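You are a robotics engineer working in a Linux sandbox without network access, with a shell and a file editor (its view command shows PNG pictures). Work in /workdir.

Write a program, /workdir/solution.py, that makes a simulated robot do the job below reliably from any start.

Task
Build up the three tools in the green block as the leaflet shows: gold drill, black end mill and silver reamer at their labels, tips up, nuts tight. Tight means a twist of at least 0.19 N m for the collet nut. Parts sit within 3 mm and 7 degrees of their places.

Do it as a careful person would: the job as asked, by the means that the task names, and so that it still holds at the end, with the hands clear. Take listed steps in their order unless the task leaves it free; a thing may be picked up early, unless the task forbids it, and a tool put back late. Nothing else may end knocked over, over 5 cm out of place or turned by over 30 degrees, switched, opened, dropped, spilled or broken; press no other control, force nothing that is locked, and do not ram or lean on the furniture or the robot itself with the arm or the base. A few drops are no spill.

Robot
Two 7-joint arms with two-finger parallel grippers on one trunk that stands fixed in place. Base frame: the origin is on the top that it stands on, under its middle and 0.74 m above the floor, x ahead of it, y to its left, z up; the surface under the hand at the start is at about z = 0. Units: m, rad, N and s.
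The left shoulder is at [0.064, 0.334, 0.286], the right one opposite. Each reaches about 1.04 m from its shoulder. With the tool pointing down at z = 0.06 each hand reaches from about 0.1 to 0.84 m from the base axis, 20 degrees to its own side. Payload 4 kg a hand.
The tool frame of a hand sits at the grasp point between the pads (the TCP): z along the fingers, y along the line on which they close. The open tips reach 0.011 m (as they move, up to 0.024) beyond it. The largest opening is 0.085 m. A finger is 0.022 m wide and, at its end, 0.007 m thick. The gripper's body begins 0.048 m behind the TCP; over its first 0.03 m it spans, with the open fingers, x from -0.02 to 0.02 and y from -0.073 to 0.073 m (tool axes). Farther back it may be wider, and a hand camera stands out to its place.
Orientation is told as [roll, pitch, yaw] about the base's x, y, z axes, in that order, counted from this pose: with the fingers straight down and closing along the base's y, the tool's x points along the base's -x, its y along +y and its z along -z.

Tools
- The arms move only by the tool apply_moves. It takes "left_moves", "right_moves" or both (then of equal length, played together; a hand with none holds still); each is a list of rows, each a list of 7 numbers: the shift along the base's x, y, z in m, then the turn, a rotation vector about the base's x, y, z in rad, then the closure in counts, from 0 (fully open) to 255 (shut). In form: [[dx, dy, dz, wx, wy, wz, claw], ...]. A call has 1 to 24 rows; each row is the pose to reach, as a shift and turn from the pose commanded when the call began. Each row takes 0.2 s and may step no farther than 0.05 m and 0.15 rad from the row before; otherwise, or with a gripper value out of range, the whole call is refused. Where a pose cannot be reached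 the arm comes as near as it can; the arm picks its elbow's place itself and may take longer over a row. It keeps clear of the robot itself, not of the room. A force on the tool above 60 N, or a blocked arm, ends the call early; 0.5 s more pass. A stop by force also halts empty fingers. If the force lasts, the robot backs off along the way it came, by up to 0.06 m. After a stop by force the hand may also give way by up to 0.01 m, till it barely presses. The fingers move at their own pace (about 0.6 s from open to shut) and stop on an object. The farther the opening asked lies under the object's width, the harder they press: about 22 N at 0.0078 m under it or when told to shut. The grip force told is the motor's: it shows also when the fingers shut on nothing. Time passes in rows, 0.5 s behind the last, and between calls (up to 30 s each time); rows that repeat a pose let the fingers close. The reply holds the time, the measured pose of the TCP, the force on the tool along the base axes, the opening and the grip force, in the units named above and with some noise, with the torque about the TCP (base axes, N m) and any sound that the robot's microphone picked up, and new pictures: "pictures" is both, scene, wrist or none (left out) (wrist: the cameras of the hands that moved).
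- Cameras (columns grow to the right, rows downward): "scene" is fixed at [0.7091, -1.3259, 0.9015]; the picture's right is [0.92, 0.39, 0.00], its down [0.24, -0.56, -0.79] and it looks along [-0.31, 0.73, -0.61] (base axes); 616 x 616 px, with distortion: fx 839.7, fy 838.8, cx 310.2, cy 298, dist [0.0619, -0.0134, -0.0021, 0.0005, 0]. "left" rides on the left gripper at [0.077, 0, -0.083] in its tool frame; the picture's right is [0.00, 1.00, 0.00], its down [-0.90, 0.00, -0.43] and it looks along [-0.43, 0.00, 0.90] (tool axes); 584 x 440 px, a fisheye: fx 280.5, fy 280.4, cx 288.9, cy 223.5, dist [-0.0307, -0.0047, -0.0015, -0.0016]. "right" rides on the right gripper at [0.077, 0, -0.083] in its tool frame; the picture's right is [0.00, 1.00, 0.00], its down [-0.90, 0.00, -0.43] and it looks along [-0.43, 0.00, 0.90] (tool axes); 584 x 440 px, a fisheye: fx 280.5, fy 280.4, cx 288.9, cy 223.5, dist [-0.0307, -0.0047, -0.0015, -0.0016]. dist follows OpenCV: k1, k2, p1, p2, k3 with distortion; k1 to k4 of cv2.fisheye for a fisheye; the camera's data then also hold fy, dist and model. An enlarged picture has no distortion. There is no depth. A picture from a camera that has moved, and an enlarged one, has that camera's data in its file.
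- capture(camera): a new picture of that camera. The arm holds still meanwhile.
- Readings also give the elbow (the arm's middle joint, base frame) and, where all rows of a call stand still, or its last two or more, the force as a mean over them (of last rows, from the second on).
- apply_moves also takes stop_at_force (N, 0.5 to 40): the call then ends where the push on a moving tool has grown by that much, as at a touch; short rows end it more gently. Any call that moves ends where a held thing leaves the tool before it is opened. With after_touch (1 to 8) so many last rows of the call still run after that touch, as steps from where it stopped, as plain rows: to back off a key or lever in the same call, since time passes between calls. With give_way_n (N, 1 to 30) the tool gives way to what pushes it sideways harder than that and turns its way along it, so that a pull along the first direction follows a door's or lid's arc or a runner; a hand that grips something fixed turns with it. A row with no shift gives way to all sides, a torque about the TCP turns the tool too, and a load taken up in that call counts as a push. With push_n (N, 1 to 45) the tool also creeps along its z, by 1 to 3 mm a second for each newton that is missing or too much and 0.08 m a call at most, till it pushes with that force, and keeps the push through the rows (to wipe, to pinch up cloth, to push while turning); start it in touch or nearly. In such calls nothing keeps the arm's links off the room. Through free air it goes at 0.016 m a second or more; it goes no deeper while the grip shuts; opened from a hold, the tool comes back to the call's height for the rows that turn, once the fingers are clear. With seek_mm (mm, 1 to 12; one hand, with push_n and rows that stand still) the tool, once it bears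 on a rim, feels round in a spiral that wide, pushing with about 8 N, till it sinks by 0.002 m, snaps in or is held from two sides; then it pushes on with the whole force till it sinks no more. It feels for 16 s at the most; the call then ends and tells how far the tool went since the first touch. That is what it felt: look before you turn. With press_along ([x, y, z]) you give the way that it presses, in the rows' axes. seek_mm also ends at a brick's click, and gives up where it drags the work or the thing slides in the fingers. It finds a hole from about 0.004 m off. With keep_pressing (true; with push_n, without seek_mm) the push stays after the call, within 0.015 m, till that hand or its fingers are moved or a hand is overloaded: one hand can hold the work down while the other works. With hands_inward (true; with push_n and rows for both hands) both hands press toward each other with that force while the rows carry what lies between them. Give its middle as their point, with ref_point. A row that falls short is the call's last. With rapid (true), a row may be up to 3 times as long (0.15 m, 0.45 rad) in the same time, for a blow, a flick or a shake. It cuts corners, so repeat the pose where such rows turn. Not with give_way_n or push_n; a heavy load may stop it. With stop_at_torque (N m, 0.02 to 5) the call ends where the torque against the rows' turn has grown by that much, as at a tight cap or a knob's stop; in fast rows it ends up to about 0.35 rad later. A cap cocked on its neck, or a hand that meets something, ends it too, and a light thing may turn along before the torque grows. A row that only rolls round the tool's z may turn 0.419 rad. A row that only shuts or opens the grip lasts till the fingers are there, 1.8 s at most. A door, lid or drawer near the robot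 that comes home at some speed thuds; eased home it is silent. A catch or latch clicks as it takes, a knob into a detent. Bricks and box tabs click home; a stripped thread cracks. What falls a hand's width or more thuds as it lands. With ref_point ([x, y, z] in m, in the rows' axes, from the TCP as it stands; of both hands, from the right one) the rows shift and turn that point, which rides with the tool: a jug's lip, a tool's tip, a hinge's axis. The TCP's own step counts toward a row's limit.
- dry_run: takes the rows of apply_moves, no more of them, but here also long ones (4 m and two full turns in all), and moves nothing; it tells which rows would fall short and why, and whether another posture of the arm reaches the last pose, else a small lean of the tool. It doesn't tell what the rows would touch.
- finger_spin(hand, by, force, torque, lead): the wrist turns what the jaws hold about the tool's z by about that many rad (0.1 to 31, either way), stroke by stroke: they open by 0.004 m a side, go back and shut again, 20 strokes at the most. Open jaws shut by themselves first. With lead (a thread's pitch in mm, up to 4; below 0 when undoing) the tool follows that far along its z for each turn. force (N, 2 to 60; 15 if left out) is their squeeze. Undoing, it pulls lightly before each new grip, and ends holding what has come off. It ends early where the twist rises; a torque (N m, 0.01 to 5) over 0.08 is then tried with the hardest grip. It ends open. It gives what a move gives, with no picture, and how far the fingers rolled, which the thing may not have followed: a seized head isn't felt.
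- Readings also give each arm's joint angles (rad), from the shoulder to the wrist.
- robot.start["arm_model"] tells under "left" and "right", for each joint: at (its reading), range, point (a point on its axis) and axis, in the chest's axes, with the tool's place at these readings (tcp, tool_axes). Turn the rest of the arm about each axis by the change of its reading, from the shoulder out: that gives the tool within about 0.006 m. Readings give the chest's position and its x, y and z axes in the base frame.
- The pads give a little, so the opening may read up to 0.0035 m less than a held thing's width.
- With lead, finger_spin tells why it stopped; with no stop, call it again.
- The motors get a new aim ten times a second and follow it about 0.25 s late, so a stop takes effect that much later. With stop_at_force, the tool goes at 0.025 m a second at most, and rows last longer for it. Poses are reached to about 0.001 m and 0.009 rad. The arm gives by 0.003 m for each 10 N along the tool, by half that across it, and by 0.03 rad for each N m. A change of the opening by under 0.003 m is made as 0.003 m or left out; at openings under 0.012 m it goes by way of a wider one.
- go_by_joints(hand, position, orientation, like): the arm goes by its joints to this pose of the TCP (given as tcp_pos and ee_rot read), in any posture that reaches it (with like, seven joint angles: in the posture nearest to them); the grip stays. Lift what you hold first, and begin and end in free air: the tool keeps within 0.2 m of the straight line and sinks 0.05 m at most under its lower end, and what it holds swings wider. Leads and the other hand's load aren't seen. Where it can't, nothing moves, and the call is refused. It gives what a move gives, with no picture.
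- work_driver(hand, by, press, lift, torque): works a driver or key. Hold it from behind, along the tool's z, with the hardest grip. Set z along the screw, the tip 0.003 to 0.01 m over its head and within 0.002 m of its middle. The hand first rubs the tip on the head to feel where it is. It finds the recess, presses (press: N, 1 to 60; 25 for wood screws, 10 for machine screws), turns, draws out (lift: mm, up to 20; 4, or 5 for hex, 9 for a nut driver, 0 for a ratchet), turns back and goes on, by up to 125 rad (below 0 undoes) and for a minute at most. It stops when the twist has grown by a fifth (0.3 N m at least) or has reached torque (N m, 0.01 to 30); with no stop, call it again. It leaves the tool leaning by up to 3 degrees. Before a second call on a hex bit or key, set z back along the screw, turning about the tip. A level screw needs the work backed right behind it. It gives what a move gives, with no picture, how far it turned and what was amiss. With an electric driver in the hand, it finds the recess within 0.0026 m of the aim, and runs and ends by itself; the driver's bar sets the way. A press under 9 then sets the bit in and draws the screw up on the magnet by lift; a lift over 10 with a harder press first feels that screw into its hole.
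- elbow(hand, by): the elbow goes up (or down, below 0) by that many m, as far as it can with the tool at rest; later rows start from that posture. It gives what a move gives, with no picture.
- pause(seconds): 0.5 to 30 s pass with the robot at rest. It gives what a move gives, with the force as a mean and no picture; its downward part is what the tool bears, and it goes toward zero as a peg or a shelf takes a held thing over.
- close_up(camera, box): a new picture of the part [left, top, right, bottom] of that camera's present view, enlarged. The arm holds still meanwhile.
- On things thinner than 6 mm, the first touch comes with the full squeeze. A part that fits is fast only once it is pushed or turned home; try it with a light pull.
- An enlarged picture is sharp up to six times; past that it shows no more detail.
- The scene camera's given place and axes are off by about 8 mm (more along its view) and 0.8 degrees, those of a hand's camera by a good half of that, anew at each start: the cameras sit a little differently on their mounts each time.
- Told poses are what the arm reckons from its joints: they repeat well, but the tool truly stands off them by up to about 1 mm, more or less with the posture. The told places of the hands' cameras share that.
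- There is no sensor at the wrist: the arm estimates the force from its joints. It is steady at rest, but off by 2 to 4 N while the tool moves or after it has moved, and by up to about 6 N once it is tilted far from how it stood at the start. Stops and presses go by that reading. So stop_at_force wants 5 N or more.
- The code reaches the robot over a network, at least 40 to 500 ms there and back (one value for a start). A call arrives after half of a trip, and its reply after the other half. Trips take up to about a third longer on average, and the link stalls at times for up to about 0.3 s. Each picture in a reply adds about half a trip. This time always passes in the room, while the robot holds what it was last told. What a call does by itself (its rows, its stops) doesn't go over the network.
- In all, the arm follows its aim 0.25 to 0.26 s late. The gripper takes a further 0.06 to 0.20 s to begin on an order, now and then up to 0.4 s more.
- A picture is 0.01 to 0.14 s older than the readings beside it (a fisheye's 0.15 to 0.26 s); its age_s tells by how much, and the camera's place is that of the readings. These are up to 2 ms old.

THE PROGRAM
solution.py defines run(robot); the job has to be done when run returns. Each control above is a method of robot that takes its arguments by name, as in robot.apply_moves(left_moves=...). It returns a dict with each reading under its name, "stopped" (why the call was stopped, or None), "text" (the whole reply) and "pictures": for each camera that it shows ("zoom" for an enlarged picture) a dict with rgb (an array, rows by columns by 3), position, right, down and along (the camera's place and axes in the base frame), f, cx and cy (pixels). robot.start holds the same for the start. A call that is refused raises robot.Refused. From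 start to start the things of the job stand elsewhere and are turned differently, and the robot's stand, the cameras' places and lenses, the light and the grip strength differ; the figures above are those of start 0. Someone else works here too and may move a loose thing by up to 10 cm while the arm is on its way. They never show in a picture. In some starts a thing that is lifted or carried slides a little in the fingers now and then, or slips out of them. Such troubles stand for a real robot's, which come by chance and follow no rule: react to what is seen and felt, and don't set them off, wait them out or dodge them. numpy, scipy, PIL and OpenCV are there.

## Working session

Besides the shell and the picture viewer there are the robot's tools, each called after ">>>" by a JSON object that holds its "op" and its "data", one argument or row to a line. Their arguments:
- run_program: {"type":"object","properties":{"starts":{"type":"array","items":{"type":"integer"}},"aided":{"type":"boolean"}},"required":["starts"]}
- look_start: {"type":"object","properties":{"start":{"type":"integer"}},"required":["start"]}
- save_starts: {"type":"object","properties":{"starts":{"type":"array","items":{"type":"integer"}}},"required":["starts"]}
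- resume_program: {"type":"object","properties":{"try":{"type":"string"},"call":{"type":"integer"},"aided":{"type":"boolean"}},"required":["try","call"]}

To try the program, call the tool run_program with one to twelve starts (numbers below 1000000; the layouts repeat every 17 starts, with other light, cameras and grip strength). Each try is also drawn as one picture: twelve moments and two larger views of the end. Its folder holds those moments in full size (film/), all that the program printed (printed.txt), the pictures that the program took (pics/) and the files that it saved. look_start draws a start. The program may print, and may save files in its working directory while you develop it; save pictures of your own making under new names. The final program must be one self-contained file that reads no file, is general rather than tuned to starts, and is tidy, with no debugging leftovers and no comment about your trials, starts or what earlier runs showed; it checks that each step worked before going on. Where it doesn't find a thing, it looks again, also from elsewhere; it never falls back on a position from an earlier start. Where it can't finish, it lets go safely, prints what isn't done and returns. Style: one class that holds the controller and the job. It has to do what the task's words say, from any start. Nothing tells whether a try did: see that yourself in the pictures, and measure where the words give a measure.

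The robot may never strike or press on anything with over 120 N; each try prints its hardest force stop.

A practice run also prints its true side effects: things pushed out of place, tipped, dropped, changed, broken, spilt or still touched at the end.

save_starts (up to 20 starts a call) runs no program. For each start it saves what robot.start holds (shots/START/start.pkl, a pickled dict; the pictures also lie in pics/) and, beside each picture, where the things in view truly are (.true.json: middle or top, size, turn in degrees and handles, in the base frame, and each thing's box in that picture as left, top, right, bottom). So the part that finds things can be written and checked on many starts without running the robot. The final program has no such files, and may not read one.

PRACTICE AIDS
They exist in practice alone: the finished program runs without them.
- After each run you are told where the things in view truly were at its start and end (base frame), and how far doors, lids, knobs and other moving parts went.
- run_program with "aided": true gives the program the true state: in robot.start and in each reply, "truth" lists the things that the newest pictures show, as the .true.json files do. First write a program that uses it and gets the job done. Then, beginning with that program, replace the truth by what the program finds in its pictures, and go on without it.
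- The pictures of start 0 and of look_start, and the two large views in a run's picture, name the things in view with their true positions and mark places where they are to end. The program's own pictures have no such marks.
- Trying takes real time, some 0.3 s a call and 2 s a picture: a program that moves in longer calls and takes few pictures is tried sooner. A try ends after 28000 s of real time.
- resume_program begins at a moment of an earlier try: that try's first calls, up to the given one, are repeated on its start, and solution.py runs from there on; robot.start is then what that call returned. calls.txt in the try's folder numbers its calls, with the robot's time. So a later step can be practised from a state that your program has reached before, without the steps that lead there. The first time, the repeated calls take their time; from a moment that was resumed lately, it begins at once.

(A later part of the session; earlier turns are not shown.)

```bash
cd /workdir; cat dev/parts/d_find.py; sed -n 1,330p dev/parts/e_job.py
```

```text
# ---------------------------------------------------------------- parts

def length_of(kind):
    return KINDS[kind].profile[-1][0]


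def width_of(part):
    """The width between the pads that hold it."""
    return 2 * np.interp(part.grip, *np.transpose(KINDS[part.kind].profile))


def make_part(kind, foot, axis=UP, hidden=0.0):
    """A round thing; hidden is the length of it that stands in a hole."""
    return SimpleNamespace(kind=kind, foot=np.array(foot, float), axis=np.array(axis, float), hidden=hidden, score=0.0,
                           grip=KINDS[kind].grips[np.searchsorted([-0.9, 0.9], -axis[2])])


def set_in(kind, place, height):
    """A part that stands in the block over this place, with its foot so high."""
    return make_part(kind, [*place[:2], height], hidden=round(max(KINDS[kind].rim - height, 0), 3))


def moved(part, turn, shift):
    part = copy(part)
    part.foot, part.axis = turn @ part.foot + shift, turn @ part.axis
    return part


def middle_of(part):
    return part.foot + part.axis * length_of(part.kind) / 2


def grip_of(part):
    return part.foot + part.axis * part.grip


def is_lying(part):
    return bool(part.axis[2] < 0.9)


def shape_of(part):
    """Distance functions of the cylinders that a part is made of."""
    profile = KINDS[part.kind].profile
    return [cylinder(part.foot + low * part.axis, part.foot + high * part.axis, max(lower, upper))
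            for (low, lower), (high, upper) in zip(profile, profile[1:]) if high > low]


def spheres_of(part):
    """Rows of [x, y, z, radius] that cover a part's surface."""
    ring = about_z(np.radians(np.arange(0, 360, 60)))[:, :, 0] @ frame_along(part.axis).T
    points = [part.foot + height * part.axis + (radius - 0.003) * ring for height, radius in KINDS[part.kind].profile]
    points = np.vstack([*points, np.linspace(part.foot, grip_of(part), 5)])
    return np.c_[points, np.full(len(points), 0.005)]


def best_views(scores, count):
    """The mean over the best few views, so that a view that is blocked does no harm."""
    return np.sort(scores, axis=0)[-count:].mean(0)


def refine(part, views, shift, turn=(), blurs=(0.003, 0.001), weight=0.0):
    """Fits a part to the views. The rows of shift (m) and of turn (rad, about its middle) tell which ways,
    and about how far, it may be off; weight holds it back where the pictures tell little."""
    shift, turn = np.reshape(shift, (-1, 3)), np.reshape(turn, (-1, 3))
    middle, half = middle_of(part), length_of(part.kind) / 2

    def placed(offsets):
        axes = Rotation.from_rotvec(offsets[:, len(shift):] @ turn).apply(part.axis)
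        return middle + offsets[:, :len(shift)] @ shift - half * axes, axes

    def match(offsets, blur):
        scores = [outline_match(part.kind, *placed(offsets), view, blur, part.hidden) for view in views]
        return best_views(scores, 3) - weight * np.log1p(offsets ** 2).sum(1)

    offset = np.zeros(len(shift) + len(turn))
    for step, blur in enumerate(blurs):
        offset = offset + maximise(lambda more: match(offset + more, blur), np.full(len(offset), 0.3 ** step),
                                   2 + len(offset), 40 * len(offset))
    feet, axes = placed(offset[None])
    fitted = copy(part)
    fitted.foot, fitted.axis = feet[0], axes[0]
    fitted.score = match(offset[None], blurs[-1])[0] + weight * np.log1p(offset ** 2).sum()
    return fitted


def scan(kind, rest, spots, views, keep):
    """The best few separate places, over the spots, for a thing that rests in this way."""
    tilt, height = rest
    hidden = 0.0 if tilt else round(max(length_of(kind) / 2 - height, 0), 3)
    turns = np.radians(np.arange(0, 360, 15)) if 0 < tilt < 3 else [0.0]
    axes = np.repeat(about_z(turns) @ [np.sin(tilt), 0, np.cos(tilt)], len(spots), 0)
    middles = np.tile(spots, (len(turns), 1)) + height * UP
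    feet = middles - axes * length_of(kind) / 2
    scores = np.zeros((len(views), len(feet)), np.float32)
    for row, view in zip(scores, views):
        shown = np.flatnonzero(read_pixels(view.seen, project(view, middles)) > 0)
        for first in range(0, len(shown), 4000):
            chunk = shown[first:first + 4000]
            row[chunk] = outline_match(kind, feet[chunk], axes[chunk], view, 0.004, hidden, 24)
    scores, found = best_views(scores, 3), []
    while len(found) < keep and scores.max(initial=0) > 0.05:
        best = scores.argmax()
        part = make_part(kind, feet[best], axes[best], hidden)
        found.append(refine(part, views, 0.002 * np.eye(3)[:2], [0.1 * UP] * bool(tilt), (0.002,)))
        scores[(np.linalg.norm(middles - middles[best], axis=1) < 0.012) & (axes @ axes[best] > 0)] = 0
    return found


def settle(part, views):
    """Fits a part closely to the views. It is left as it rests, unless it lies and there is more than one view:
    then it may also lean on something."""
    part = refine(part, views, 0.001 * np.eye(3)[:2], [0.03 * UP] * is_lying(part), (0.002, 0.001))
    if is_lying(part) and len(views) > 1:
        leaning = refine(part, views, 0.003 * np.eye(3), 0.12 * frame_along(part.axis).T[:2], (0.005, 0.002, 0.001))
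        least_lean = 0.2 if part.kind in LABELS else 0.08  # flutes make a cutter seem to lean a little
        if leaning.score > part.score + 0.05 and abs(leaning.axis[2] - part.axis[2]) > least_lean:
            return leaning
    return part


def certainty(part):
    """Its score, less what an empty hole alone would give a standing cutter."""
    return part.score - 0.14 * bool(part.hidden)


def strip_of(cutter, view, heights, sides):
    """The picture's colours at these heights on a cutter, and so far to the side of its axis."""
    across = unit(np.cross(cutter.axis, view.eye - cutter.foot))
    points = cutter.foot + np.outer(heights, cutter.axis)[:, None] + np.outer(sides, across)
    return read_pixels(cv2.GaussianBlur(view.rgb.astype(np.float32), (0, 0), 1), project(view, points)) + 5


def colour_of(cutter, view):
    """How much a cutter looks like the gold drill, the black end mill and the silver reamer."""
    body, beside = (np.median(strip_of(cutter, view, np.linspace(0.022, 0.068, 24), [-out, out]), axis=(0, 1))
                    for out in (0.002, 0.012))
    return {"drill": 2 * np.log(body[0] / body[2]), "mill": np.log(beside.sum() / body.sum()), "reamer": 0.0}


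def flutes_ahead(cutter, view):
    """Above 0 where the fluted half of a cutter, which changes along its length, is the one that its axis points to."""
    heights = np.linspace(0.1, 0.9, 120) * length_of(cutter.kind)
    strip = np.log(strip_of(cutter, view, heights, np.linspace(-0.004, 0.004, 17)).mean(-1) + 15)
    behind, ahead = ((strip[6:] - strip[:-6]) ** 2).reshape(2, -1).mean(-1) + 1e-6
    return np.log(ahead / behind)


def tip_ahead(cutter, views):
    """The lying cutter, turned end for end if its flutes show at its foot."""
    if sum(flutes_ahead(cutter, view) for view in views) > 0:
        return cutter
    turned = make_part(cutter.kind, cutter.foot + length_of(cutter.kind) * cutter.axis, -cutter.axis)
    return settle(refine(turned, views, 0.004 * turned.axis), views)


class ToolBuilder:
    """Drives the arm that is nearer to the block, and builds the three tools with it.
    A step that does not work raises RuntimeError; the robot then backs off, looks again and repeats it."""

    def __init__(self, robot):
        self.robot, self.readings = robot, dict(robot.start)
        self.hand = self.shoulder = self.camera = self.block = None
        self.opening = FULL_OPENING
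        self.mount = np.zeros(6)
        self.fixtures, self.slabs = [], []
        self.survey_shifts = cycle([(0, 0), (0.05, -0.05), (-0.05, 0.04), (0, -0.03)])
        self.sockets = [SimpleNamespace(x=step * SOCKET_PITCH, cutter=None, stack=[], tight=False)
                        for step in (0, -1, 1)]
        self.loose, self.stock_known, self.strewn, self.touches = [], False, False, 0
        self.held = self.taken_from = self.unseated = self.lost = None

    # ------------------------------------------------------------ moving

    def call(self, control, **arguments):
        """Makes a move; tells whether it was stopped on the way."""
        self.readings.update(getattr(self.robot, control)(**arguments))
        if self.held and self.reading("gripper_width") < 0.55 * width_of(self.held):
            self.lost = moved(self.held, tool_axes(self.pose()), self.pose()[:3])
            self.held, self.stock_known, self.strewn = None, False, True
            raise RuntimeError(f"the {self.lost.kind} has slipped out of the fingers")
        return bool(self.readings["stopped"])

    def reading(self, name, hand=None):
        return np.array(self.readings[f"{hand or self.hand}_{name}"])

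    def pose(self):
        return np.r_[self.reading("tcp_pos"), self.reading("ee_rot")]

    def rows(self, path, start=None):
        pose = self.pose() if start is None else start
        turns = Rotation.from_matrix(tool_axes(path) @ tool_axes(pose).T).as_rotvec()
        claw = round(float(np.clip((FULL_OPENING - self.opening) / METRES_PER_COUNT, 0, 255)))
        return {f"{self.hand}_moves": [[*row, claw] for row in np.c_[path[:, :3] - pose[:3], turns].tolist()]}

    def joints(self):
        return joints_of(self.shoulder, self.pose())

    def follow(self, path, **options):
        """Moves along the poses; tells whether the move was stopped on the way."""
        return any(self.call("apply_moves", **self.rows(path[first:first + 24]), **options)
                   for first in range(0, len(path), 24))

    def line_to(self, goal, step=0.03):
        """The poses along a straight line from here."""
        pose = self.pose()
        change = np.r_[goal[:3] - pose[:3], wrap(goal[3:] - pose[3:])]
        count = int(max(np.linalg.norm(change[:3]) / step, np.abs(change[3:]).sum() / 0.14)) + 1
        return np.linspace(pose, pose + change, count + 1)[1:]

    def move(self, path):
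        """Goes along the poses through free air and comes to rest."""
        if self.follow(np.vstack([path, path[-1], path[-1]])) or np.linalg.norm(self.pose()[:3] - path[-1, :3]) > 0.005:
            raise RuntimeError("the arm did not get where it should")

    def lower(self, goal):
        """Goes down to the goal, the last of the way slowly; tells whether it touched something."""
        pose = self.pose()
        slow = min(0.032, (pose[2] - goal[2]) * 2 / 3)
        heights = np.r_[np.linspace(pose[2] - goal[2], slow, 9)[1:], np.linspace(slow, 0, 17)[1:]]
        return self.follow(raised(goal, heights), stop_at_force=7)

    def grip(self, opening):
        if opening != self.opening:
            self.opening = opening
            self.follow(np.tile(self.pose(), (2, 1)))

    def close_on(self, part):
        self.grip(0)
        if abs(self.reading("gripper_width") - width_of(part)) > max(0.004, 0.17 * width_of(part)):
            self.grip(width_of(part) + PLAY)
            self.forget(part)
            raise RuntimeError(f"the fingers did not get hold of the {part.kind}")

    def spheres(self):
        """The hand as it is now, with what it holds, even if that has slid."""
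        if not self.held:
            return hand_spheres(self.opening)
        slid = moved(self.held, np.eye(3), -SLIDE * UP @ tool_axes(self.pose()))
        return np.vstack([hand_spheres(width_of(self.held)), spheres_of(self.held), spheres_of(slid)[:12]])

    def known_parts(self):
        stacked = [part for socket in self.sockets for part in socket.stack]
        return self.loose + stacked + [self.unseated] * bool(self.unseated)

    def obstacles(self, ignore=()):
        return self.fixtures + [piece for part in self.known_parts() if not any(part is other for other in ignore)
                                for piece in shape_of(part)]

    def room_at(self, point):
        return min(point[2], *(distance(point) for distance in self.obstacles()))

    def merit_of(self, spots):
        """How well spots on the bench suit a part: in the open, but near the block."""
        room = np.min([distance(spots) for distance in self.obstacles()], axis=0)
        return np.minimum(room, 0.07) - 0.06 * np.linalg.norm((spots - self.block)[..., :2], axis=-1)

    def has_room(self, part):
        """Whether a part can be where it seems to be, without sinking into something."""
        return self.room_at(middle_of(part)) > min(height for _, height in KINDS[part.kind].rests) - 0.003

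    def clearance(self, poses, spheres, ignore=(), floor=0.0):
        """How far the spheres keep from everything at each pose; below 0 also where the arm can't take the pose."""
        joints = joints_of(self.shoulder, poses)
        room, points = room_of(joints), sphere_centres(spheres, poses)
        upper_arm = (poses_of(self.shoulder, joints)[1] - self.shoulder)[:, None]
        share = np.clip(((points - self.shoulder) * upper_arm).sum(-1) / UPPER_ARM ** 2, 0, 1)[..., None]
        gaps = np.minimum(np.linalg.norm(points - self.shoulder - share * upper_arm, axis=-1) - 0.058,
                          points[..., 2] - floor)
        for distance in self.obstacles(ignore):
            gaps = np.minimum(gaps, distance(points))
        return np.minimum((gaps - spheres[:, 3]).min(-1), np.where(room < 0, room, 1))

    def clearance_above(self, poses, rises, spheres, ignore):
        """The least clearance on the way straight up from each pose."""
        gaps = np.ones(len(poses))
        for share in (0, 1, 0.5, 0.25, 0.75, 0.1):
            free = gaps > 0
            if free.any():
                gaps[free] = np.minimum(gaps[free], self.clearance(raised(poses, share * rises)[free], spheres, ignore))
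        return gaps

    def waypoints(self, ends, spheres):
        """Postures with the hand in free air over the bench, those nearest to the way between the ends first."""
        random, count = np.random.default_rng(0), 600
        between = ends[0] + random.uniform(-0.2, 1.2, (count, 6)).clip(0, 1) * (ends[1] - ends[0])
        places = on_bench(self.block, random.uniform([-0.45, -0.25, 0.15], [0.45, 0.1, 0.4], (count, 3)))
        poses = poses_of(self.shoulder, between)[0]
        poses[:, 3:5] *= random.uniform(-0.5, 1.5, (count, 1)).clip(0, 1)
        joints = joints_of(self.shoulder, np.c_[places, poses[:, 3:]])
        joints[:, 5] = between[:, 5] + random.normal(0, 0.5, count)
        joints = joints[self.clearance(poses_of(self.shoulder, joints)[0], spheres, floor=TRAVEL_HEIGHT) > 0.015]
        return joints[np.argsort(np.linalg.norm((joints[:, None] - ends) * JOINT_SWEEPS, axis=-1).sum(1))]

    def route(self, goal):
        """The joint angles at the corners of a free way to the goal; none if there is no way.
        If there is no direct one, straight legs branch out from both ends until they meet."""
        spheres, floor = self.spheres(), TRAVEL_HEIGHT - 0.015
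        poses = np.array([self.pose(), goal])
        ends, margins = joints_of(self.shoulder, poses), self.clearance(poses, spheres, floor=floor) - 0.002

        def advance(start, end):
            line = np.linspace(start, end, int(np.linalg.norm((end - start) * JOINT_SWEEPS) / 0.012) + 2)
            path = poses_of(self.shoulder, line)[0]
            needed = (margins + 0.1 * np.linalg.norm(path[:, None, :3] - poses[:, :3], axis=-1)).min(1)
            blocked = self.clearance(path, spheres, floor=floor) < np.minimum(needed, 0.012)
            return line[int(0.7 * blocked.argmax())] if blocked.any() else end

        if np.array_equal(advance(*ends), ends[1]):
            return list(ends)
        trees = [[[end]] for end in ends]
        for attempt, target in enumerate(self.waypoints(ends, spheres)):
            for tree in trees[::(-1) ** attempt]:
                chain = min(tree, key=lambda chain: np.linalg.norm((chain[-1] - target) * JOINT_SWEEPS))
                target = advance(chain[-1], target)
                tree.append([*chain, target])
            if trees[0][-1][-1] is trees[1][-1][-1]:
                corners = trees[0][-1] + trees[1][-1][-2::-1]
                for first, corner in enumerate(corners):
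                    del corners[first + 1:next((last for last in range(len(corners) - 1, first + 1, -1)
                                                if advance(corner, corners[last]) is corners[last]), 0)]
                return corners
        return []

    def travel(self, goal, onward=()):
        """Goes to the goal by the joints, so that the arm keeps the posture that the plans count on.
        Tells whether it got there and can go on through the further poses."""
        corners, mirror = self.route(goal), np.resize([1 if self.hand == "left" else -1, 1], 7)
        for start, end in zip(corners, corners[1:]):
            for joints in np.linspace(start, end, int(np.abs(end - start)[:5].max()) + 2)[1:]:
                pose, like = poses_of(self.shoulder, joints)[0].tolist(), (np.insert(joints, 2, 0) * mirror).tolist()
                try:
                    if self.call("go_by_joints", hand=self.hand, position=pose[:3], orientation=pose[3:], like=like):
                        raise RuntimeError("the arm met something on its way")
                except self.robot.Refused:
                    return False
        if corners and onward:
            return "every row" in self.robot.dry_run(**self.rows(np.array(onward)))["text"]
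        return bool(corners)

    def back_off(self):
        """Lifts the hand clear of the work; an empty hand first opens a little."""
        if not self.held:
            self.grip(min(max(self.opening, self.reading("gripper_width") + PLAY / 2), FULL_OPENING))
        pose = self.pose()
        heights = np.arange(0, 0.175 - lowest(self.spheres(), pose), 0.01)
        if len(heights):
            gaps = self.clearance(raised(pose, heights), self.spheres(), floor=TRAVEL_HEIGHT - 0.015)
            self.follow(self.line_to(raised(pose, heights[np.argmax(np.minimum(gaps, 0.012))])))

    # ------------------------------------------------------------ seeing

    def view_of(self, picture):
        spheres = hand_spheres(self.reading("gripper_width"))
        return make_view(picture, self.mount, np.c_[sphere_centres(spheres, self.pose()), spheres[:, 3]])

    def pixel_of(self, point):
        """Where a point shows in the hand camera now, and how far it is from it."""
        local = (point - self.pose()[:3]) @ tool_axes(self.pose())
        return project(self.camera, local), np.linalg.norm(local - self.camera.eye)

    def close_up(self, point, radius):
        pixel, distance = self.pixel_of(point)
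        half = np.clip(radius / distance * self.camera.focal[0], 49, 200)
        corner = np.clip(pixel - half, 0, np.array(self.camera.seen.shape[::-1]) - 2 * half)
        reply = self.robot.close_up(camera=self.hand, box=[int(edge) for edge in [*corner, *corner + 2 * half]])
        return self.view_of(reply["pictures"]["zoom"])

    def go_to_view(self, point, distances, cost_of, floor=TRAVEL_HEIGHT):
        """Brings the camera to a clear view of the point. cost_of rates the directions to it and the wrist's turns."""
        choices = grid(distances, np.radians(np.arange(-20, 51, 10)), np.radians(np.arange(0, 360, 15)))
        poses = poses_holding(CAMERA_PLACE + choices[:, :1] * CLEAR_SIGHT, point, choices * [0, 1, 1])
        sights, joints = -tool_axes(poses) @ CLEAR_SIGHT, joints_of(self.shoulder, poses)
        room, twists = room_of(joints), joints[:, 5]
        rays = point + np.linspace(0.03, 0.18, 11)[:, None, None] * sights
        hidden = np.min([distance(rays).min(0) for distance in self.obstacles()], axis=0)
        costs = cost_of(sights, twists) + 4 * choices[:, 0]
        costs -= 50 * np.minimum(hidden, 0.02) + 5 * np.minimum(room, 0.04)
        order = np.flatnonzero(room > 0)[np.argsort(costs[room > 0])]
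        free = (pose for first in range(0, len(order), 60) for batch in [poses[order[first:first + 60]]]
                for pose in batch[self.clearance(batch, self.spheres(), floor=floor - 0.01) > 0.01])
        return any(self.travel(pose) for pose in islice(free, 0, 15, 3))

    def look_at(self, point, radius, side=None, earlier=()):
        """A close-up of the point: from this side or else from nearby, and from elsewhere than the earlier views.
        None if the camera can't be brought there."""
        twist, used = self.joints()[5], [unit(view.eye - point) for view in earlier]

        def cost_of(sights, twists):
            askew = np.abs(np.arccos(sights[:, 2]) - 0.4) if side is None else np.linalg.norm(sights - side, axis=1)
            repeated = sum(np.maximum(0.4 - np.linalg.norm(sights - sight, axis=1), 0) for sight in used)
            return 2 * askew + 5 * repeated + 0.15 * np.abs(twists - twist)

        return self.close_up(point, radius) if self.go_to_view(point, [0.18, 0.22, 0.26, 0.31], cost_of) else None

    def choose_hand(self):
        """Finds the block roughly, if need be by turning the hand cameras about, and takes the arm next to it."""
        pictures = list(self.robot.start["pictures"].values())
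        for turn in (1.0, -2.0, 1.0, None):
            self.block = find_block([make_view(picture) for picture in pictures])
            if self.block is not None or turn is None:
                break
            rows = [[0, 0, 0, 0, 0, turn * step / 8, 0] for step in range(1, 9)]
            self.call("apply_moves", left_moves=rows, right_moves=rows, pictures="both")
            pictures = list(self.readings["pictures"].values())
        if self.block is None:
            raise RuntimeError("the green block is not in sight")
        self.hand = "left" if self.block[1] > 0 else "right"
        self.shoulder = SHOULDERS[self.hand]
        self.camera = make_view(self.robot.capture(camera=self.hand)["pictures"][self.hand])
        (eye, axes), pose = self.camera.told, self.pose()
        self.camera.told = (eye - pose[:3]) @ tool_axes(pose), axes @ tool_axes(pose)
        set_mount(self.camera, self.mount)
        self.fixtures = self.robot_shapes() + [slope(places_round(self.block, [0], [0.13], [0])[0], 0.9)]

    def robot_shapes(self):
        """The post, the base of this arm, and the other arm, which stays where it is."""
        other = "left" if self.hand == "right" else "right"
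        tcp, elbow = self.reading("tcp_pos", other), self.reading("elbow", other)
        wrist = tcp - WRIST_TO_TCP * tool_axes(np.r_[tcp, self.reading("ee_rot", other)])[:, 2]
        return [cylinder(0 * UP, 0.085 * UP, 0.054), box([-0.022, 0, 0.088], np.eye(3), [0.196, 0.066, 0.04]),
                cylinder(0.1 * UP, [-0.14, 0, 0.78], 0.026),
                cylinder(self.shoulder * [1, 1, 0], self.shoulder + 0.05 * UP, 0.052),
                cylinder(*(tcp + np.outer([-0.07, 1.15], wrist - tcp)), 0.1), cylinder(wrist, elbow, 0.07)]

    def survey(self, shift):
        """Wide views from all over the bench, and close-ups of the sockets while the camera is not yet calibrated."""
        side = np.sign(about_z(self.block[2])[:2, 0] @ (self.block - self.shoulder)[:2])
        wide, close = [], []
        self.grip(FULL_OPENING)
        for x, y, turn in STATIONS:
            point = on_bench(self.block, [side * x + shift[0], y + shift[1], 0])
            if self.go_to_view(point, [0.35, 0.39, 0.43], lambda sights, twists: (
                    3 * np.arccos(sights[:, 2].clip(-1, 1)) + np.abs(twists + side * np.radians(turn))), 0.16):
                wide.append(self.view_of(self.robot.capture(camera=self.hand)["pictures"][self.hand]))
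                for socket in [] if self.mount.any() else sockets_of(self.block):
                    pixel, distance = self.pixel_of(socket)
                    if distance < 0.38 and np.linalg.norm(pixel - self.camera.centre + [0, 40]) < 150:
                        close.append(self.close_up(socket, 0.06))
        if len(wide) < 3:
            raise RuntimeError("the bench can't be surveyed")
        return wide, close

    def map_fixtures(self, views):
        """Finds the two blue stands and the leaflet."""
        guesses = partial(places_round, self.block)
        blue, places = [colour_lead(view, 2) for view in views], []
        for length, width, height in (PARTS_STAND, CHUCK_STAND):
            spots = guesses(np.arange(-0.6, 0.65, 0.02), np.arange(-0.3, 0.3, 0.02), [0])
            spots = spots[np.argsort(-agreement(views, blue, spots * [1, 1, 0] + height * UP))[:160]]
            fits = [fit_panel(views, blue, height * UP, [length / 2, 0, 0], [0, width / 2, 0],
                              np.vstack([spots + np.radians(first + turn) * UP for turn in range(0, 60, 15)]))
                    for first in (0, 60, 120)]
            places.append(max(fits, key=lambda fit: fit[1])[0])
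        face = np.array(LEAFLET) * [0, 0.5, 0.5]
        leaflet, _ = fit_panel(views, [paleness(view) for view in views], face, [LEAFLET[0] / 2, 0, 0], face,
                               guesses(np.arange(-0.3, 0.3, 0.03), np.arange(0.08, 0.35, 0.02), np.arange(-20, 21, 8)))
        self.set_fixtures(*places, leaflet)

    def set_fixtures(self, parts_stand, chuck_stand, leaflet):
        wall = np.r_[(leaflet + about_z(self.block[2]) @ [0, 0.35, 0])[:2], self.block[2]]
        self.slabs = [(self.block, PLATE), (parts_stand, PARTS_STAND), (self.block, BLOCK), (chuck_stand, CHUCK_STAND)]
        self.fixtures = self.robot_shapes() + [slab(*each) for each in self.slabs]
        self.fixtures += [slab(np.r_[socket[:2], self.block[2]], KEYS) for socket in sockets_of(self.block)]
        self.fixtures += [slab(wall, (3, 0.2, 2)), slope(leaflet, LEAFLET[0] + 0.02)]

    def read_labels(self):
        """Tells each socket which cutter belongs into it; returns the close-ups."""
        side = about_z(self.block[2]) @ [0, -0.6, 0.8]
        scores, views = np.zeros((3, 3)), [[], [], []]
        for index in [1, 0, 2] * 3:
            if scores[index].max() < 0.45 and not (views[index] and (scores.max(1) > 0.45).sum() > 1):
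                x = self.sockets[index].x
                if view := self.look_at(on_bench(self.block, [x, -0.03, 0.055]), 0.06, side, views[index]):
                    views[index].append(view)
                    scores[index] = np.maximum(scores[index], read_label(view, self.block, x))
        if (scores.max(1) > 0.4).sum() < 2:
            raise RuntimeError("the labels can't be read")
        for socket, column in zip(self.sockets, best_pairing(scores)):
            socket.cutter = list(LABELS)[column]
        return sum(views, [])

    def spots_round(self, centre, length, width):
        """Points on the bench, and on the fixtures' tops, where there is room for a part.
```

```bash
cd /workdir; sed -n 331,620p dev/parts/e_job.py
```

```text
        Only one that has fallen can be on the block or on the chucks' stand."""
        spots = grid(np.arange(-length / 2, length / 2, 0.003), np.arange(-width / 2, width / 2, 0.003), [0])
        spots = on_bench(np.r_[centre[:2], self.block[2]], spots)
        for place, size in self.slabs[:4 if self.strewn else 2]:
            spots[slab(place, size)(spots + 0.001 * UP) < 0, 2] = size[2]
        for distance in self.obstacles():
            spots = spots[distance(spots + 0.012 * UP) > 0.006]
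        return spots

    def missing(self):
        """The kinds of the parts whose place is not known, one entry for each part."""
        kinds = ["chuck"] * 3 + ["nut"] * 3 + list(LABELS) + ["collet"] * 3
        for part in self.known_parts():
            kinds.remove(part.kind if part.kind in kinds else next(kind for kind in kinds if kind in LABELS))
        return kinds

    def leads(self, views, former):
        """Places that are worth a close look, as (kinds, point, reach): where parts were before, then clear outlines
        of standing parts, then by turns whatever stands out from the bench and the faint outlines."""
        yield from (([part.kind], middle_of(part), 0.012) for part in former)
        odd, faint = [oddness(view) for view in views], []
        for kind in self.wanted(KINDS):
            rest, spots = KINDS[kind].rests[0], self.spots_round(self.block, 1.25, 0.6)
            spots = spots[spots[:, 2] == PARTS_STAND[2]] if kind in LABELS and not self.strewn else spots
            spots = spots[np.argsort(-agreement(views, odd, spots + rest[1] * UP))[:15000]]
            for part in sorted(scan(kind, rest, spots, views, 8), key=lambda part: -part.score):
                if part.score > (0.2 if kind == "chuck" else 0.3):
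                    yield [kind], middle_of(part), 0.012
                else:
                    faint.append(part)
        faint.sort(key=lambda part: -part.score)
        spots = self.spots_round(self.block, 1.25, 0.6) + 0.012 * UP
        merits = carving(views, odd, spots)
        merits *= np.clip(np.min([distance(spots) for distance in self.obstacles()], axis=0) / 0.025, 0.3, 1)
        for index in range(12):
            spot = spots[merits.argmax()]
            merits[np.linalg.norm(spots - spot, axis=1) < 0.035] = 0
            yield list(KINDS), spot, 0.036
            yield from [([part.kind], middle_of(part), 0.012) for part in faint[index:index + 1]]

    def wanted(self, kinds):
        """Those of the kinds that are missing; one of the missing cutters stands for them all."""
        missing = self.missing()
        cutters = [kind for kind in missing if kind in LABELS] * any(kind in LABELS for kind in kinds)
        return [kind for kind in KINDS if kind in cutters[:1] or kind in missing and kind in set(kinds) - set(LABELS)]

    def inspect(self, kinds, point, reach):
        """Takes a close look for a part of these kinds near the point, and notes it down if it is there.
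        A part that lies, or that does not show clearly, has to show from a second side too."""
        wanted = self.wanted(kinds)
        if not wanted or self.room_at(point) < 0.003:
            return
        views, spots = [], self.spots_round(point, 2 * reach, 2 * reach)
        while len(views) < 3 and (view := self.look_at(point, 0.05 + reach, earlier=views)):
            views.append(blank_edges(view, self.slabs))
            fits = [part for kind in wanted for rest in KINDS[kind].rests for part in scan(kind, rest, spots, views, 3)]
            fits = [settle(part, views) for part in sorted(fits, key=certainty)[-4:]]
            part = max(filter(self.has_room, fits), key=certainty, default=None)
            if not part or certainty(part) < 0.18 and (reach > 0.02 or len(views) > 1):
                return
            if certainty(part) > 0.29 and len(views) > 1 or certainty(part) > 0.41 and not is_lying(part):
                if part.kind in LABELS:
                    part = tip_ahead(part, views) if is_lying(part) else part
                    part.colours = colour_of(part, view)
                return self.loose.append(part)
            point = middle_of(part)
            spots = np.vstack([spots, self.spots_round(point, 0.03, 0.03)])

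    def take_stock(self):
        """Finds the fixtures and all parts that are not yet in the block, each time from somewhat other places."""
        lost, self.lost = self.lost, None
        for socket in self.sockets if lost else ():
            if self.due(socket) == lost.kind and np.linalg.norm((lost.foot - self.axis_of(socket))[:2]) < 0.03:
                self.stock_known = True
                return self.check_seat(socket)
        former, self.loose = self.loose, []
        for shift in islice(self.survey_shifts, 4):
            wide, close = self.survey(shift)
            if not self.mount.any():
                self.block = fit_block(wide, self.block)
                self.block, self.mount = calibrate(wide + close, self.block, self.mount)
                set_mount(self.camera, self.mount)
            self.map_fixtures(wide)
            if not self.sockets[0].cutter:
                self.block, self.mount = calibrate(wide + close + self.read_labels(), self.block, self.mount)
            del close
            for lead in self.leads(wide, former):
                self.inspect(*lead)
                if not self.missing():
                    self.name_cutters()
                    self.stock_known = True
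                    return
        raise LookupError("can't find: " + ", ".join(self.missing()))

    def forget(self, part):
        """Has the part searched for anew."""
        self.loose, self.stock_known = [other for other in self.loose if other is not part], False

    def name_cutters(self):
        cutters = [part for part in self.loose if part.kind in LABELS]
        placed = [part.kind for part in self.known_parts()[len(self.loose):]]
        kinds = [kind for kind in LABELS if kind not in placed]
        if cutters:
            scores = np.array([[cutter.colours[kind] for kind in kinds] for cutter in cutters])
            for cutter, column in zip(cutters, best_pairing(scores)):
                cutter.kind = kinds[column]

    # ------------------------------------------------------------ taking and placing

    def due(self, socket):
        """The kind of part that goes next into the socket."""
        return ("chuck", "collet", socket.cutter, "nut", None)[len(socket.stack)]

    def axis_of(self, socket):
        """Where the socket's axis meets the bench: by the last part that was put in."""
        return socket.stack[-1].foot * [1, 1, 0] if socket.stack else on_bench(self.block, [socket.x, 0, 0])

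    def placings(self, held, socket, headings):
        """For each heading: the pose in which to let go of the held part, the pose above that to come by,
        and the clearance between the two."""
        kind, width = KINDS[held.kind], width_of(held)
        lean = [np.arctan2(held.axis[1], -held.axis[2]), np.arcsin(held.axis[0])]
        seated = poses_holding(held.foot, self.axis_of(socket) + kind.seat * UP,
                               np.c_[np.tile(lean, (len(headings), 1)), headings])
        spheres = np.unique(np.vstack([hand_spheres(width), hand_spheres(width + PLAY)]), axis=0)
        drop = max(kind.rim + 0.001 - lowest(spheres, seated[0]), 0)
        top = max([TRAVEL_HEIGHT] + [part.foot[2] + length_of(part.kind) for part in socket.stack])
        rise = top + SLIDE + 0.01 - kind.seat
        gaps = self.clearance_above(raised(seated, drop), rise - drop, spheres, [*socket.stack, self.unseated])
        return raised(seated, drop), raised(seated, rise), gaps - (drop > 0.018 or held.grip != kind.grips[0])

    def rest_for(self, kind, lean):
        """The most upright rest in which a hand that leans so over a part can put it down, and what that costs."""
        rests = np.array([rest for rest in KINDS[kind].rests if rest[0] or kind not in LABELS])
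        tilts = np.abs(np.abs(lean)[..., None] - rests[:, 0])
        costs = rests[:, 0] + tilts / 2 + 10 * np.maximum(tilts - 0.9, 0)
        return rests[costs.argmin(-1)], costs.min(-1)

    def grasps(self, part, socket=None):
        """Yields (cost, pose of the grasp, pose above it), the best first; with a socket, only such as let the part
        be placed there. The pads lie along the part; the hand may lean over it and come from any side."""
        kind, spheres = KINDS[part.kind], hand_spheres(width_of(part) + PLAY)
        choices = grid(kind.depths, HEADINGS - np.pi, HEADINGS)
        turns = frame_along(part.axis, UP if is_lying(part) else (1, 0, 0))
        turns = turns @ Rotation.from_euler("yz", choices[:, 1:]).as_matrix()
        depth, lean, _ = choices.T
        overlap = depth * np.abs(np.sin(lean)) + 0.011 * np.abs(np.cos(lean))
        usable = (turns[:, 2, 2] > np.cos(MOST_LEAN)) & (np.abs(turns[:, 2, 1]) < 0.6) & (overlap > 0.003)
        usable &= (np.abs(lean) < MOST_LEAN) & (part.grip == kind.grips[0]) | (not socket)
        (depth, lean, _), turns = choices[usable].T, turns[usable]
        if not usable.any():
            return
        points = np.outer(tip_reach(width_of(part)) - depth, UP)
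        poses = poses_holding(points, grip_of(part), Rotation.from_matrix(turns).as_euler("xyz"))
        joints, tilts = joints_of(self.shoulder, poses), np.arccos(turns[:, 2, 2].clip(-1, 1))
        room = room_of(joints)
        costs = np.maximum(np.abs(lean), tilts) if socket else tilts / 2 + self.rest_for(part.kind, lean)[1]
        costs += 30 * (kind.depths[0] - depth) + 0.5 * np.abs(turns[:, 2, 1]) - 5 * np.minimum(room, 0.04)
        costs += 0.02 * np.abs(joints[:, 5] - self.joints()[5])
        order = np.flatnonzero(room > 0)[np.argsort(costs[room > 0])]
        rises = max(TRAVEL_HEIGHT, spheres_of(part)[:, 2].max() + 0.012) - lowest(spheres, poses)

        @lru_cache(maxsize=None)
        def can_place(reach, lean):
            held = copy(part)
            held.axis = np.array([np.sin(lean), 0, -np.cos(lean)])
            held.foot = reach * UP - part.grip * held.axis
            return self.placings(held, socket, self.block[2] + HEADINGS)[2].max() > 0.004

        for first in range(0, len(order), 110):
            batch = order[first:first + 110]
            gaps = self.clearance_above(poses[batch], np.maximum(rises[batch], self.lift_of(part)), spheres, [part])
            found = [(costs[index] - 25 * min(gap, 0.012), poses[index], raised(poses[index], rises[index]))
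                     for index, gap in zip(batch, gaps)
                     if gap > 0.001 + 0.002 * self.touches and (not socket or can_place(points[index, 2], lean[index]))]
            yield from sorted(found, key=lambda grasp: grasp[0])

    def lift_of(self, part):
        """How far a part must be lifted to clear the things on the bench."""
        return max(TRAVEL_HEIGHT + SLIDE + 0.01 - spheres_of(part)[:, 2].min(), 0.085)

    def take_hold(self, part, socket=None):
        """Comes over the part, makes sure of where it is now, and grips it; tells whether it was in reach."""
        self.grip(width_of(part) + PLAY)
        for _ in range(3):
            grasp = next((grasp for _, grasp, above in islice(self.grasps(part, socket), self.touches, 24, 3)
                          if self.travel(above, [grasp])), None)
            if grasp is None:
                return False
            view = self.close_up(middle_of(part), 0.035 + length_of(part.kind) / 3)
            turns = [0.06 * UP] * is_lying(part)
            seen = settle(refine(part, [view], 0.003 * np.eye(3)[:2], turns, (0.006, 0.003)), [view])
            if seen.score < 0.22:
                self.forget(part)
                self.unseated = None
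                raise RuntimeError(f"the {part.kind} is no longer where it was")
            shift, turn = grip_of(seen) - grip_of(part), np.linalg.norm(seen.axis - part.axis)
            vars(part).update(vars(seen))
            if np.linalg.norm(shift) < 0.004 and turn < 0.05:
                break
        grasp = grasp + np.r_[shift, 0, 0, 0]
        self.move(self.line_to(raised(grasp, self.pose()[2] - grasp[2])))
        if self.follow(self.line_to(grasp, 0.006), stop_at_force=9):
            self.touches += 1
            self.forget(part)
            raise RuntimeError(f"the fingers touched something on their way to the {part.kind}")
        self.close_on(part)
        pose, axes = self.pose(), tool_axes(self.pose())
        self.held, self.taken_from = moved(part, axes.T, -pose[:3] @ axes), pose
        self.held.foot[1], self.held.hidden = 0.0, 0.0
        self.held.axis = unit(self.held.axis * [1, 0, 1])
        self.loose, self.unseated, self.touches = [other for other in self.loose if other is not part], None, 0
        return True

    def take(self, part, socket=None):
        if self.take_hold(part, socket):
            self.move(self.line_to(raised(self.pose(), self.lift_of(part)), 0.015))
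        return bool(self.held)

    def drag_out(self, chuck):
        """Pulls a lying chuck that can't be lifted where it is into the open, by its foot; tells whether it could."""
        chuck.grip = 0.012
        try:
            if not self.take_hold(chuck):
                return False
        finally:
            chuck.grip = KINDS["chuck"].grips[1]
        ways = np.pad(about_z(HEADINGS)[:, :, 0], ((0, 0), (0, 3)))
        gaps = [self.clearance(self.pose() + far * ways, self.spheres(), floor=-1) for far in np.linspace(0.01, 0.1, 7)]
        way = ways[np.argmax(10 * np.minimum(np.min(gaps, axis=0), 0.002) + gaps[-1])]
        self.follow(self.line_to(self.pose() + 0.1 * way, 0.005), stop_at_force=9)
        dragged = moved(self.held, tool_axes(self.pose()), self.pose()[:3])
        self.loose.append(make_part("chuck", dragged.foot, dragged.axis))
        self.let_go(raised(self.pose(), 0.11))
        return True

    def push_out(self, part):
        """Pushes a hemmed-in part into the open with the shut fingers; tells whether there was a way."""
        self.grip(0)
        spheres, body, middle = self.spheres(), spheres_of(part)[:, :3], middle_of(part)
        choices = grid([-0.008, 0, 0.008], [-0.45, 0, 0.45], [-0.8, -0.4, 0, 0.4, 0.8], HEADINGS[::3])
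        choices = choices[np.argsort(np.abs(choices) @ [50, 1, 1, 0])]
        steps, ways = np.linspace(0, 0.08, 9)[:, None], about_z(HEADINGS)[:, :, 0]
        gaps = np.min([distance(body + (steps * ways[:, None])[..., None, :]).min(-1)
                       for distance in self.obstacles([part])], axis=0)
        ways = ways[gaps.min(1) > np.minimum(gaps[:, 0], 0.003) - 0.001]
        for way in sorted(ways, key=lambda way: -self.merit_of((middle + 0.07 * way) * [1, 1, 0] + 0.004 * UP)):
            tips = middle - way * (((middle - body) @ way).max() + 0.018) + np.outer(choices[:, 0], np.cross(way, UP))
            poses = poses_holding(tip_reach(0) * UP, tips, choices[:, 1:])
            poses[:, 2] += middle[2] - 0.003 - lowest(spheres, poses)
            poses = poses[self.clearance_above(poses, np.full(len(poses), 0.13), spheres, ()) > 0.001]
            for shift in steps[1:] * np.r_[way, 0, 0, 0]:
                poses = poses[self.clearance(poses + shift, spheres, [part]) > 0.001] if len(poses) else poses
            for pose in poses[:9:3]:
                if self.travel(raised(pose, 0.13), [pose, pose + shift]):
                    self.forget(part)
                    self.strewn = True
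                    if not self.follow(self.line_to(pose, 0.006), stop_at_force=9):
                        self.follow(self.line_to(pose + shift, 0.004), stop_at_force=9)
                    self.follow(self.line_to(raised(self.pose() - shift / 20, 0.13), 0.015))
                    return True
        return False

    def set_down(self, socket):
        """Puts the held part down in the open, as upright as the hand can, and turned so that it is easy to take."""
        lean, choices = np.arctan2(self.held.axis[0], -self.held.axis[2]), []
        (tilt, height), _ = self.rest_for(self.held.kind, lean)
        spots = self.spots_round(on_bench(self.block, [0, -0.03, 0]), 0.8, 0.28)
        spots = spots[spots[:, 2] == 0][::23] + height * UP
        angles = grid([0], [lean - np.copysign(tilt, lean)], HEADINGS[::3])
        poses = np.array([poses_holding(middle_of(self.held), spot, angles) for spot in spots])
        merits = self.merit_of(spots) + [min(room_of(joints_of(self.shoulder, each)).max(), 0.04) for each in poses]
        for _ in range(8):
            best, merit = merits.argmax(), merits.max()
            merits[np.linalg.norm(spots - spots[best], axis=1) < 0.05] = -1
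            gaps = self.clearance_above(raised(poses[best], 0.004), 0.15, hand_spheres(width_of(self.held) + PLAY), ())
            for pose, gap in zip(poses[best][gaps > 0.001], gaps[gaps > 0.001]):
                part = moved(self.held, tool_axes(pose), pose[:3])
                part = make_part(part.kind, part.foot, part.axis)
                grasp = next(self.grasps(part, socket), None) or next(self.grasps(part), [9])
                choices.append((grasp[0] - 25 * min(gap, 0.012) - 10 * merit, pose, part))
        for _, pose, part in sorted(choices, key=lambda choice: choice[0])[:12]:
            above = raised(pose, self.lift_of(part))
            if self.travel(above, [pose]):
                self.lower(raised(pose, -0.001))
                self.let_go(above)
                return self.loose.append(part)
        self.put_back()

    def put_back(self):
```

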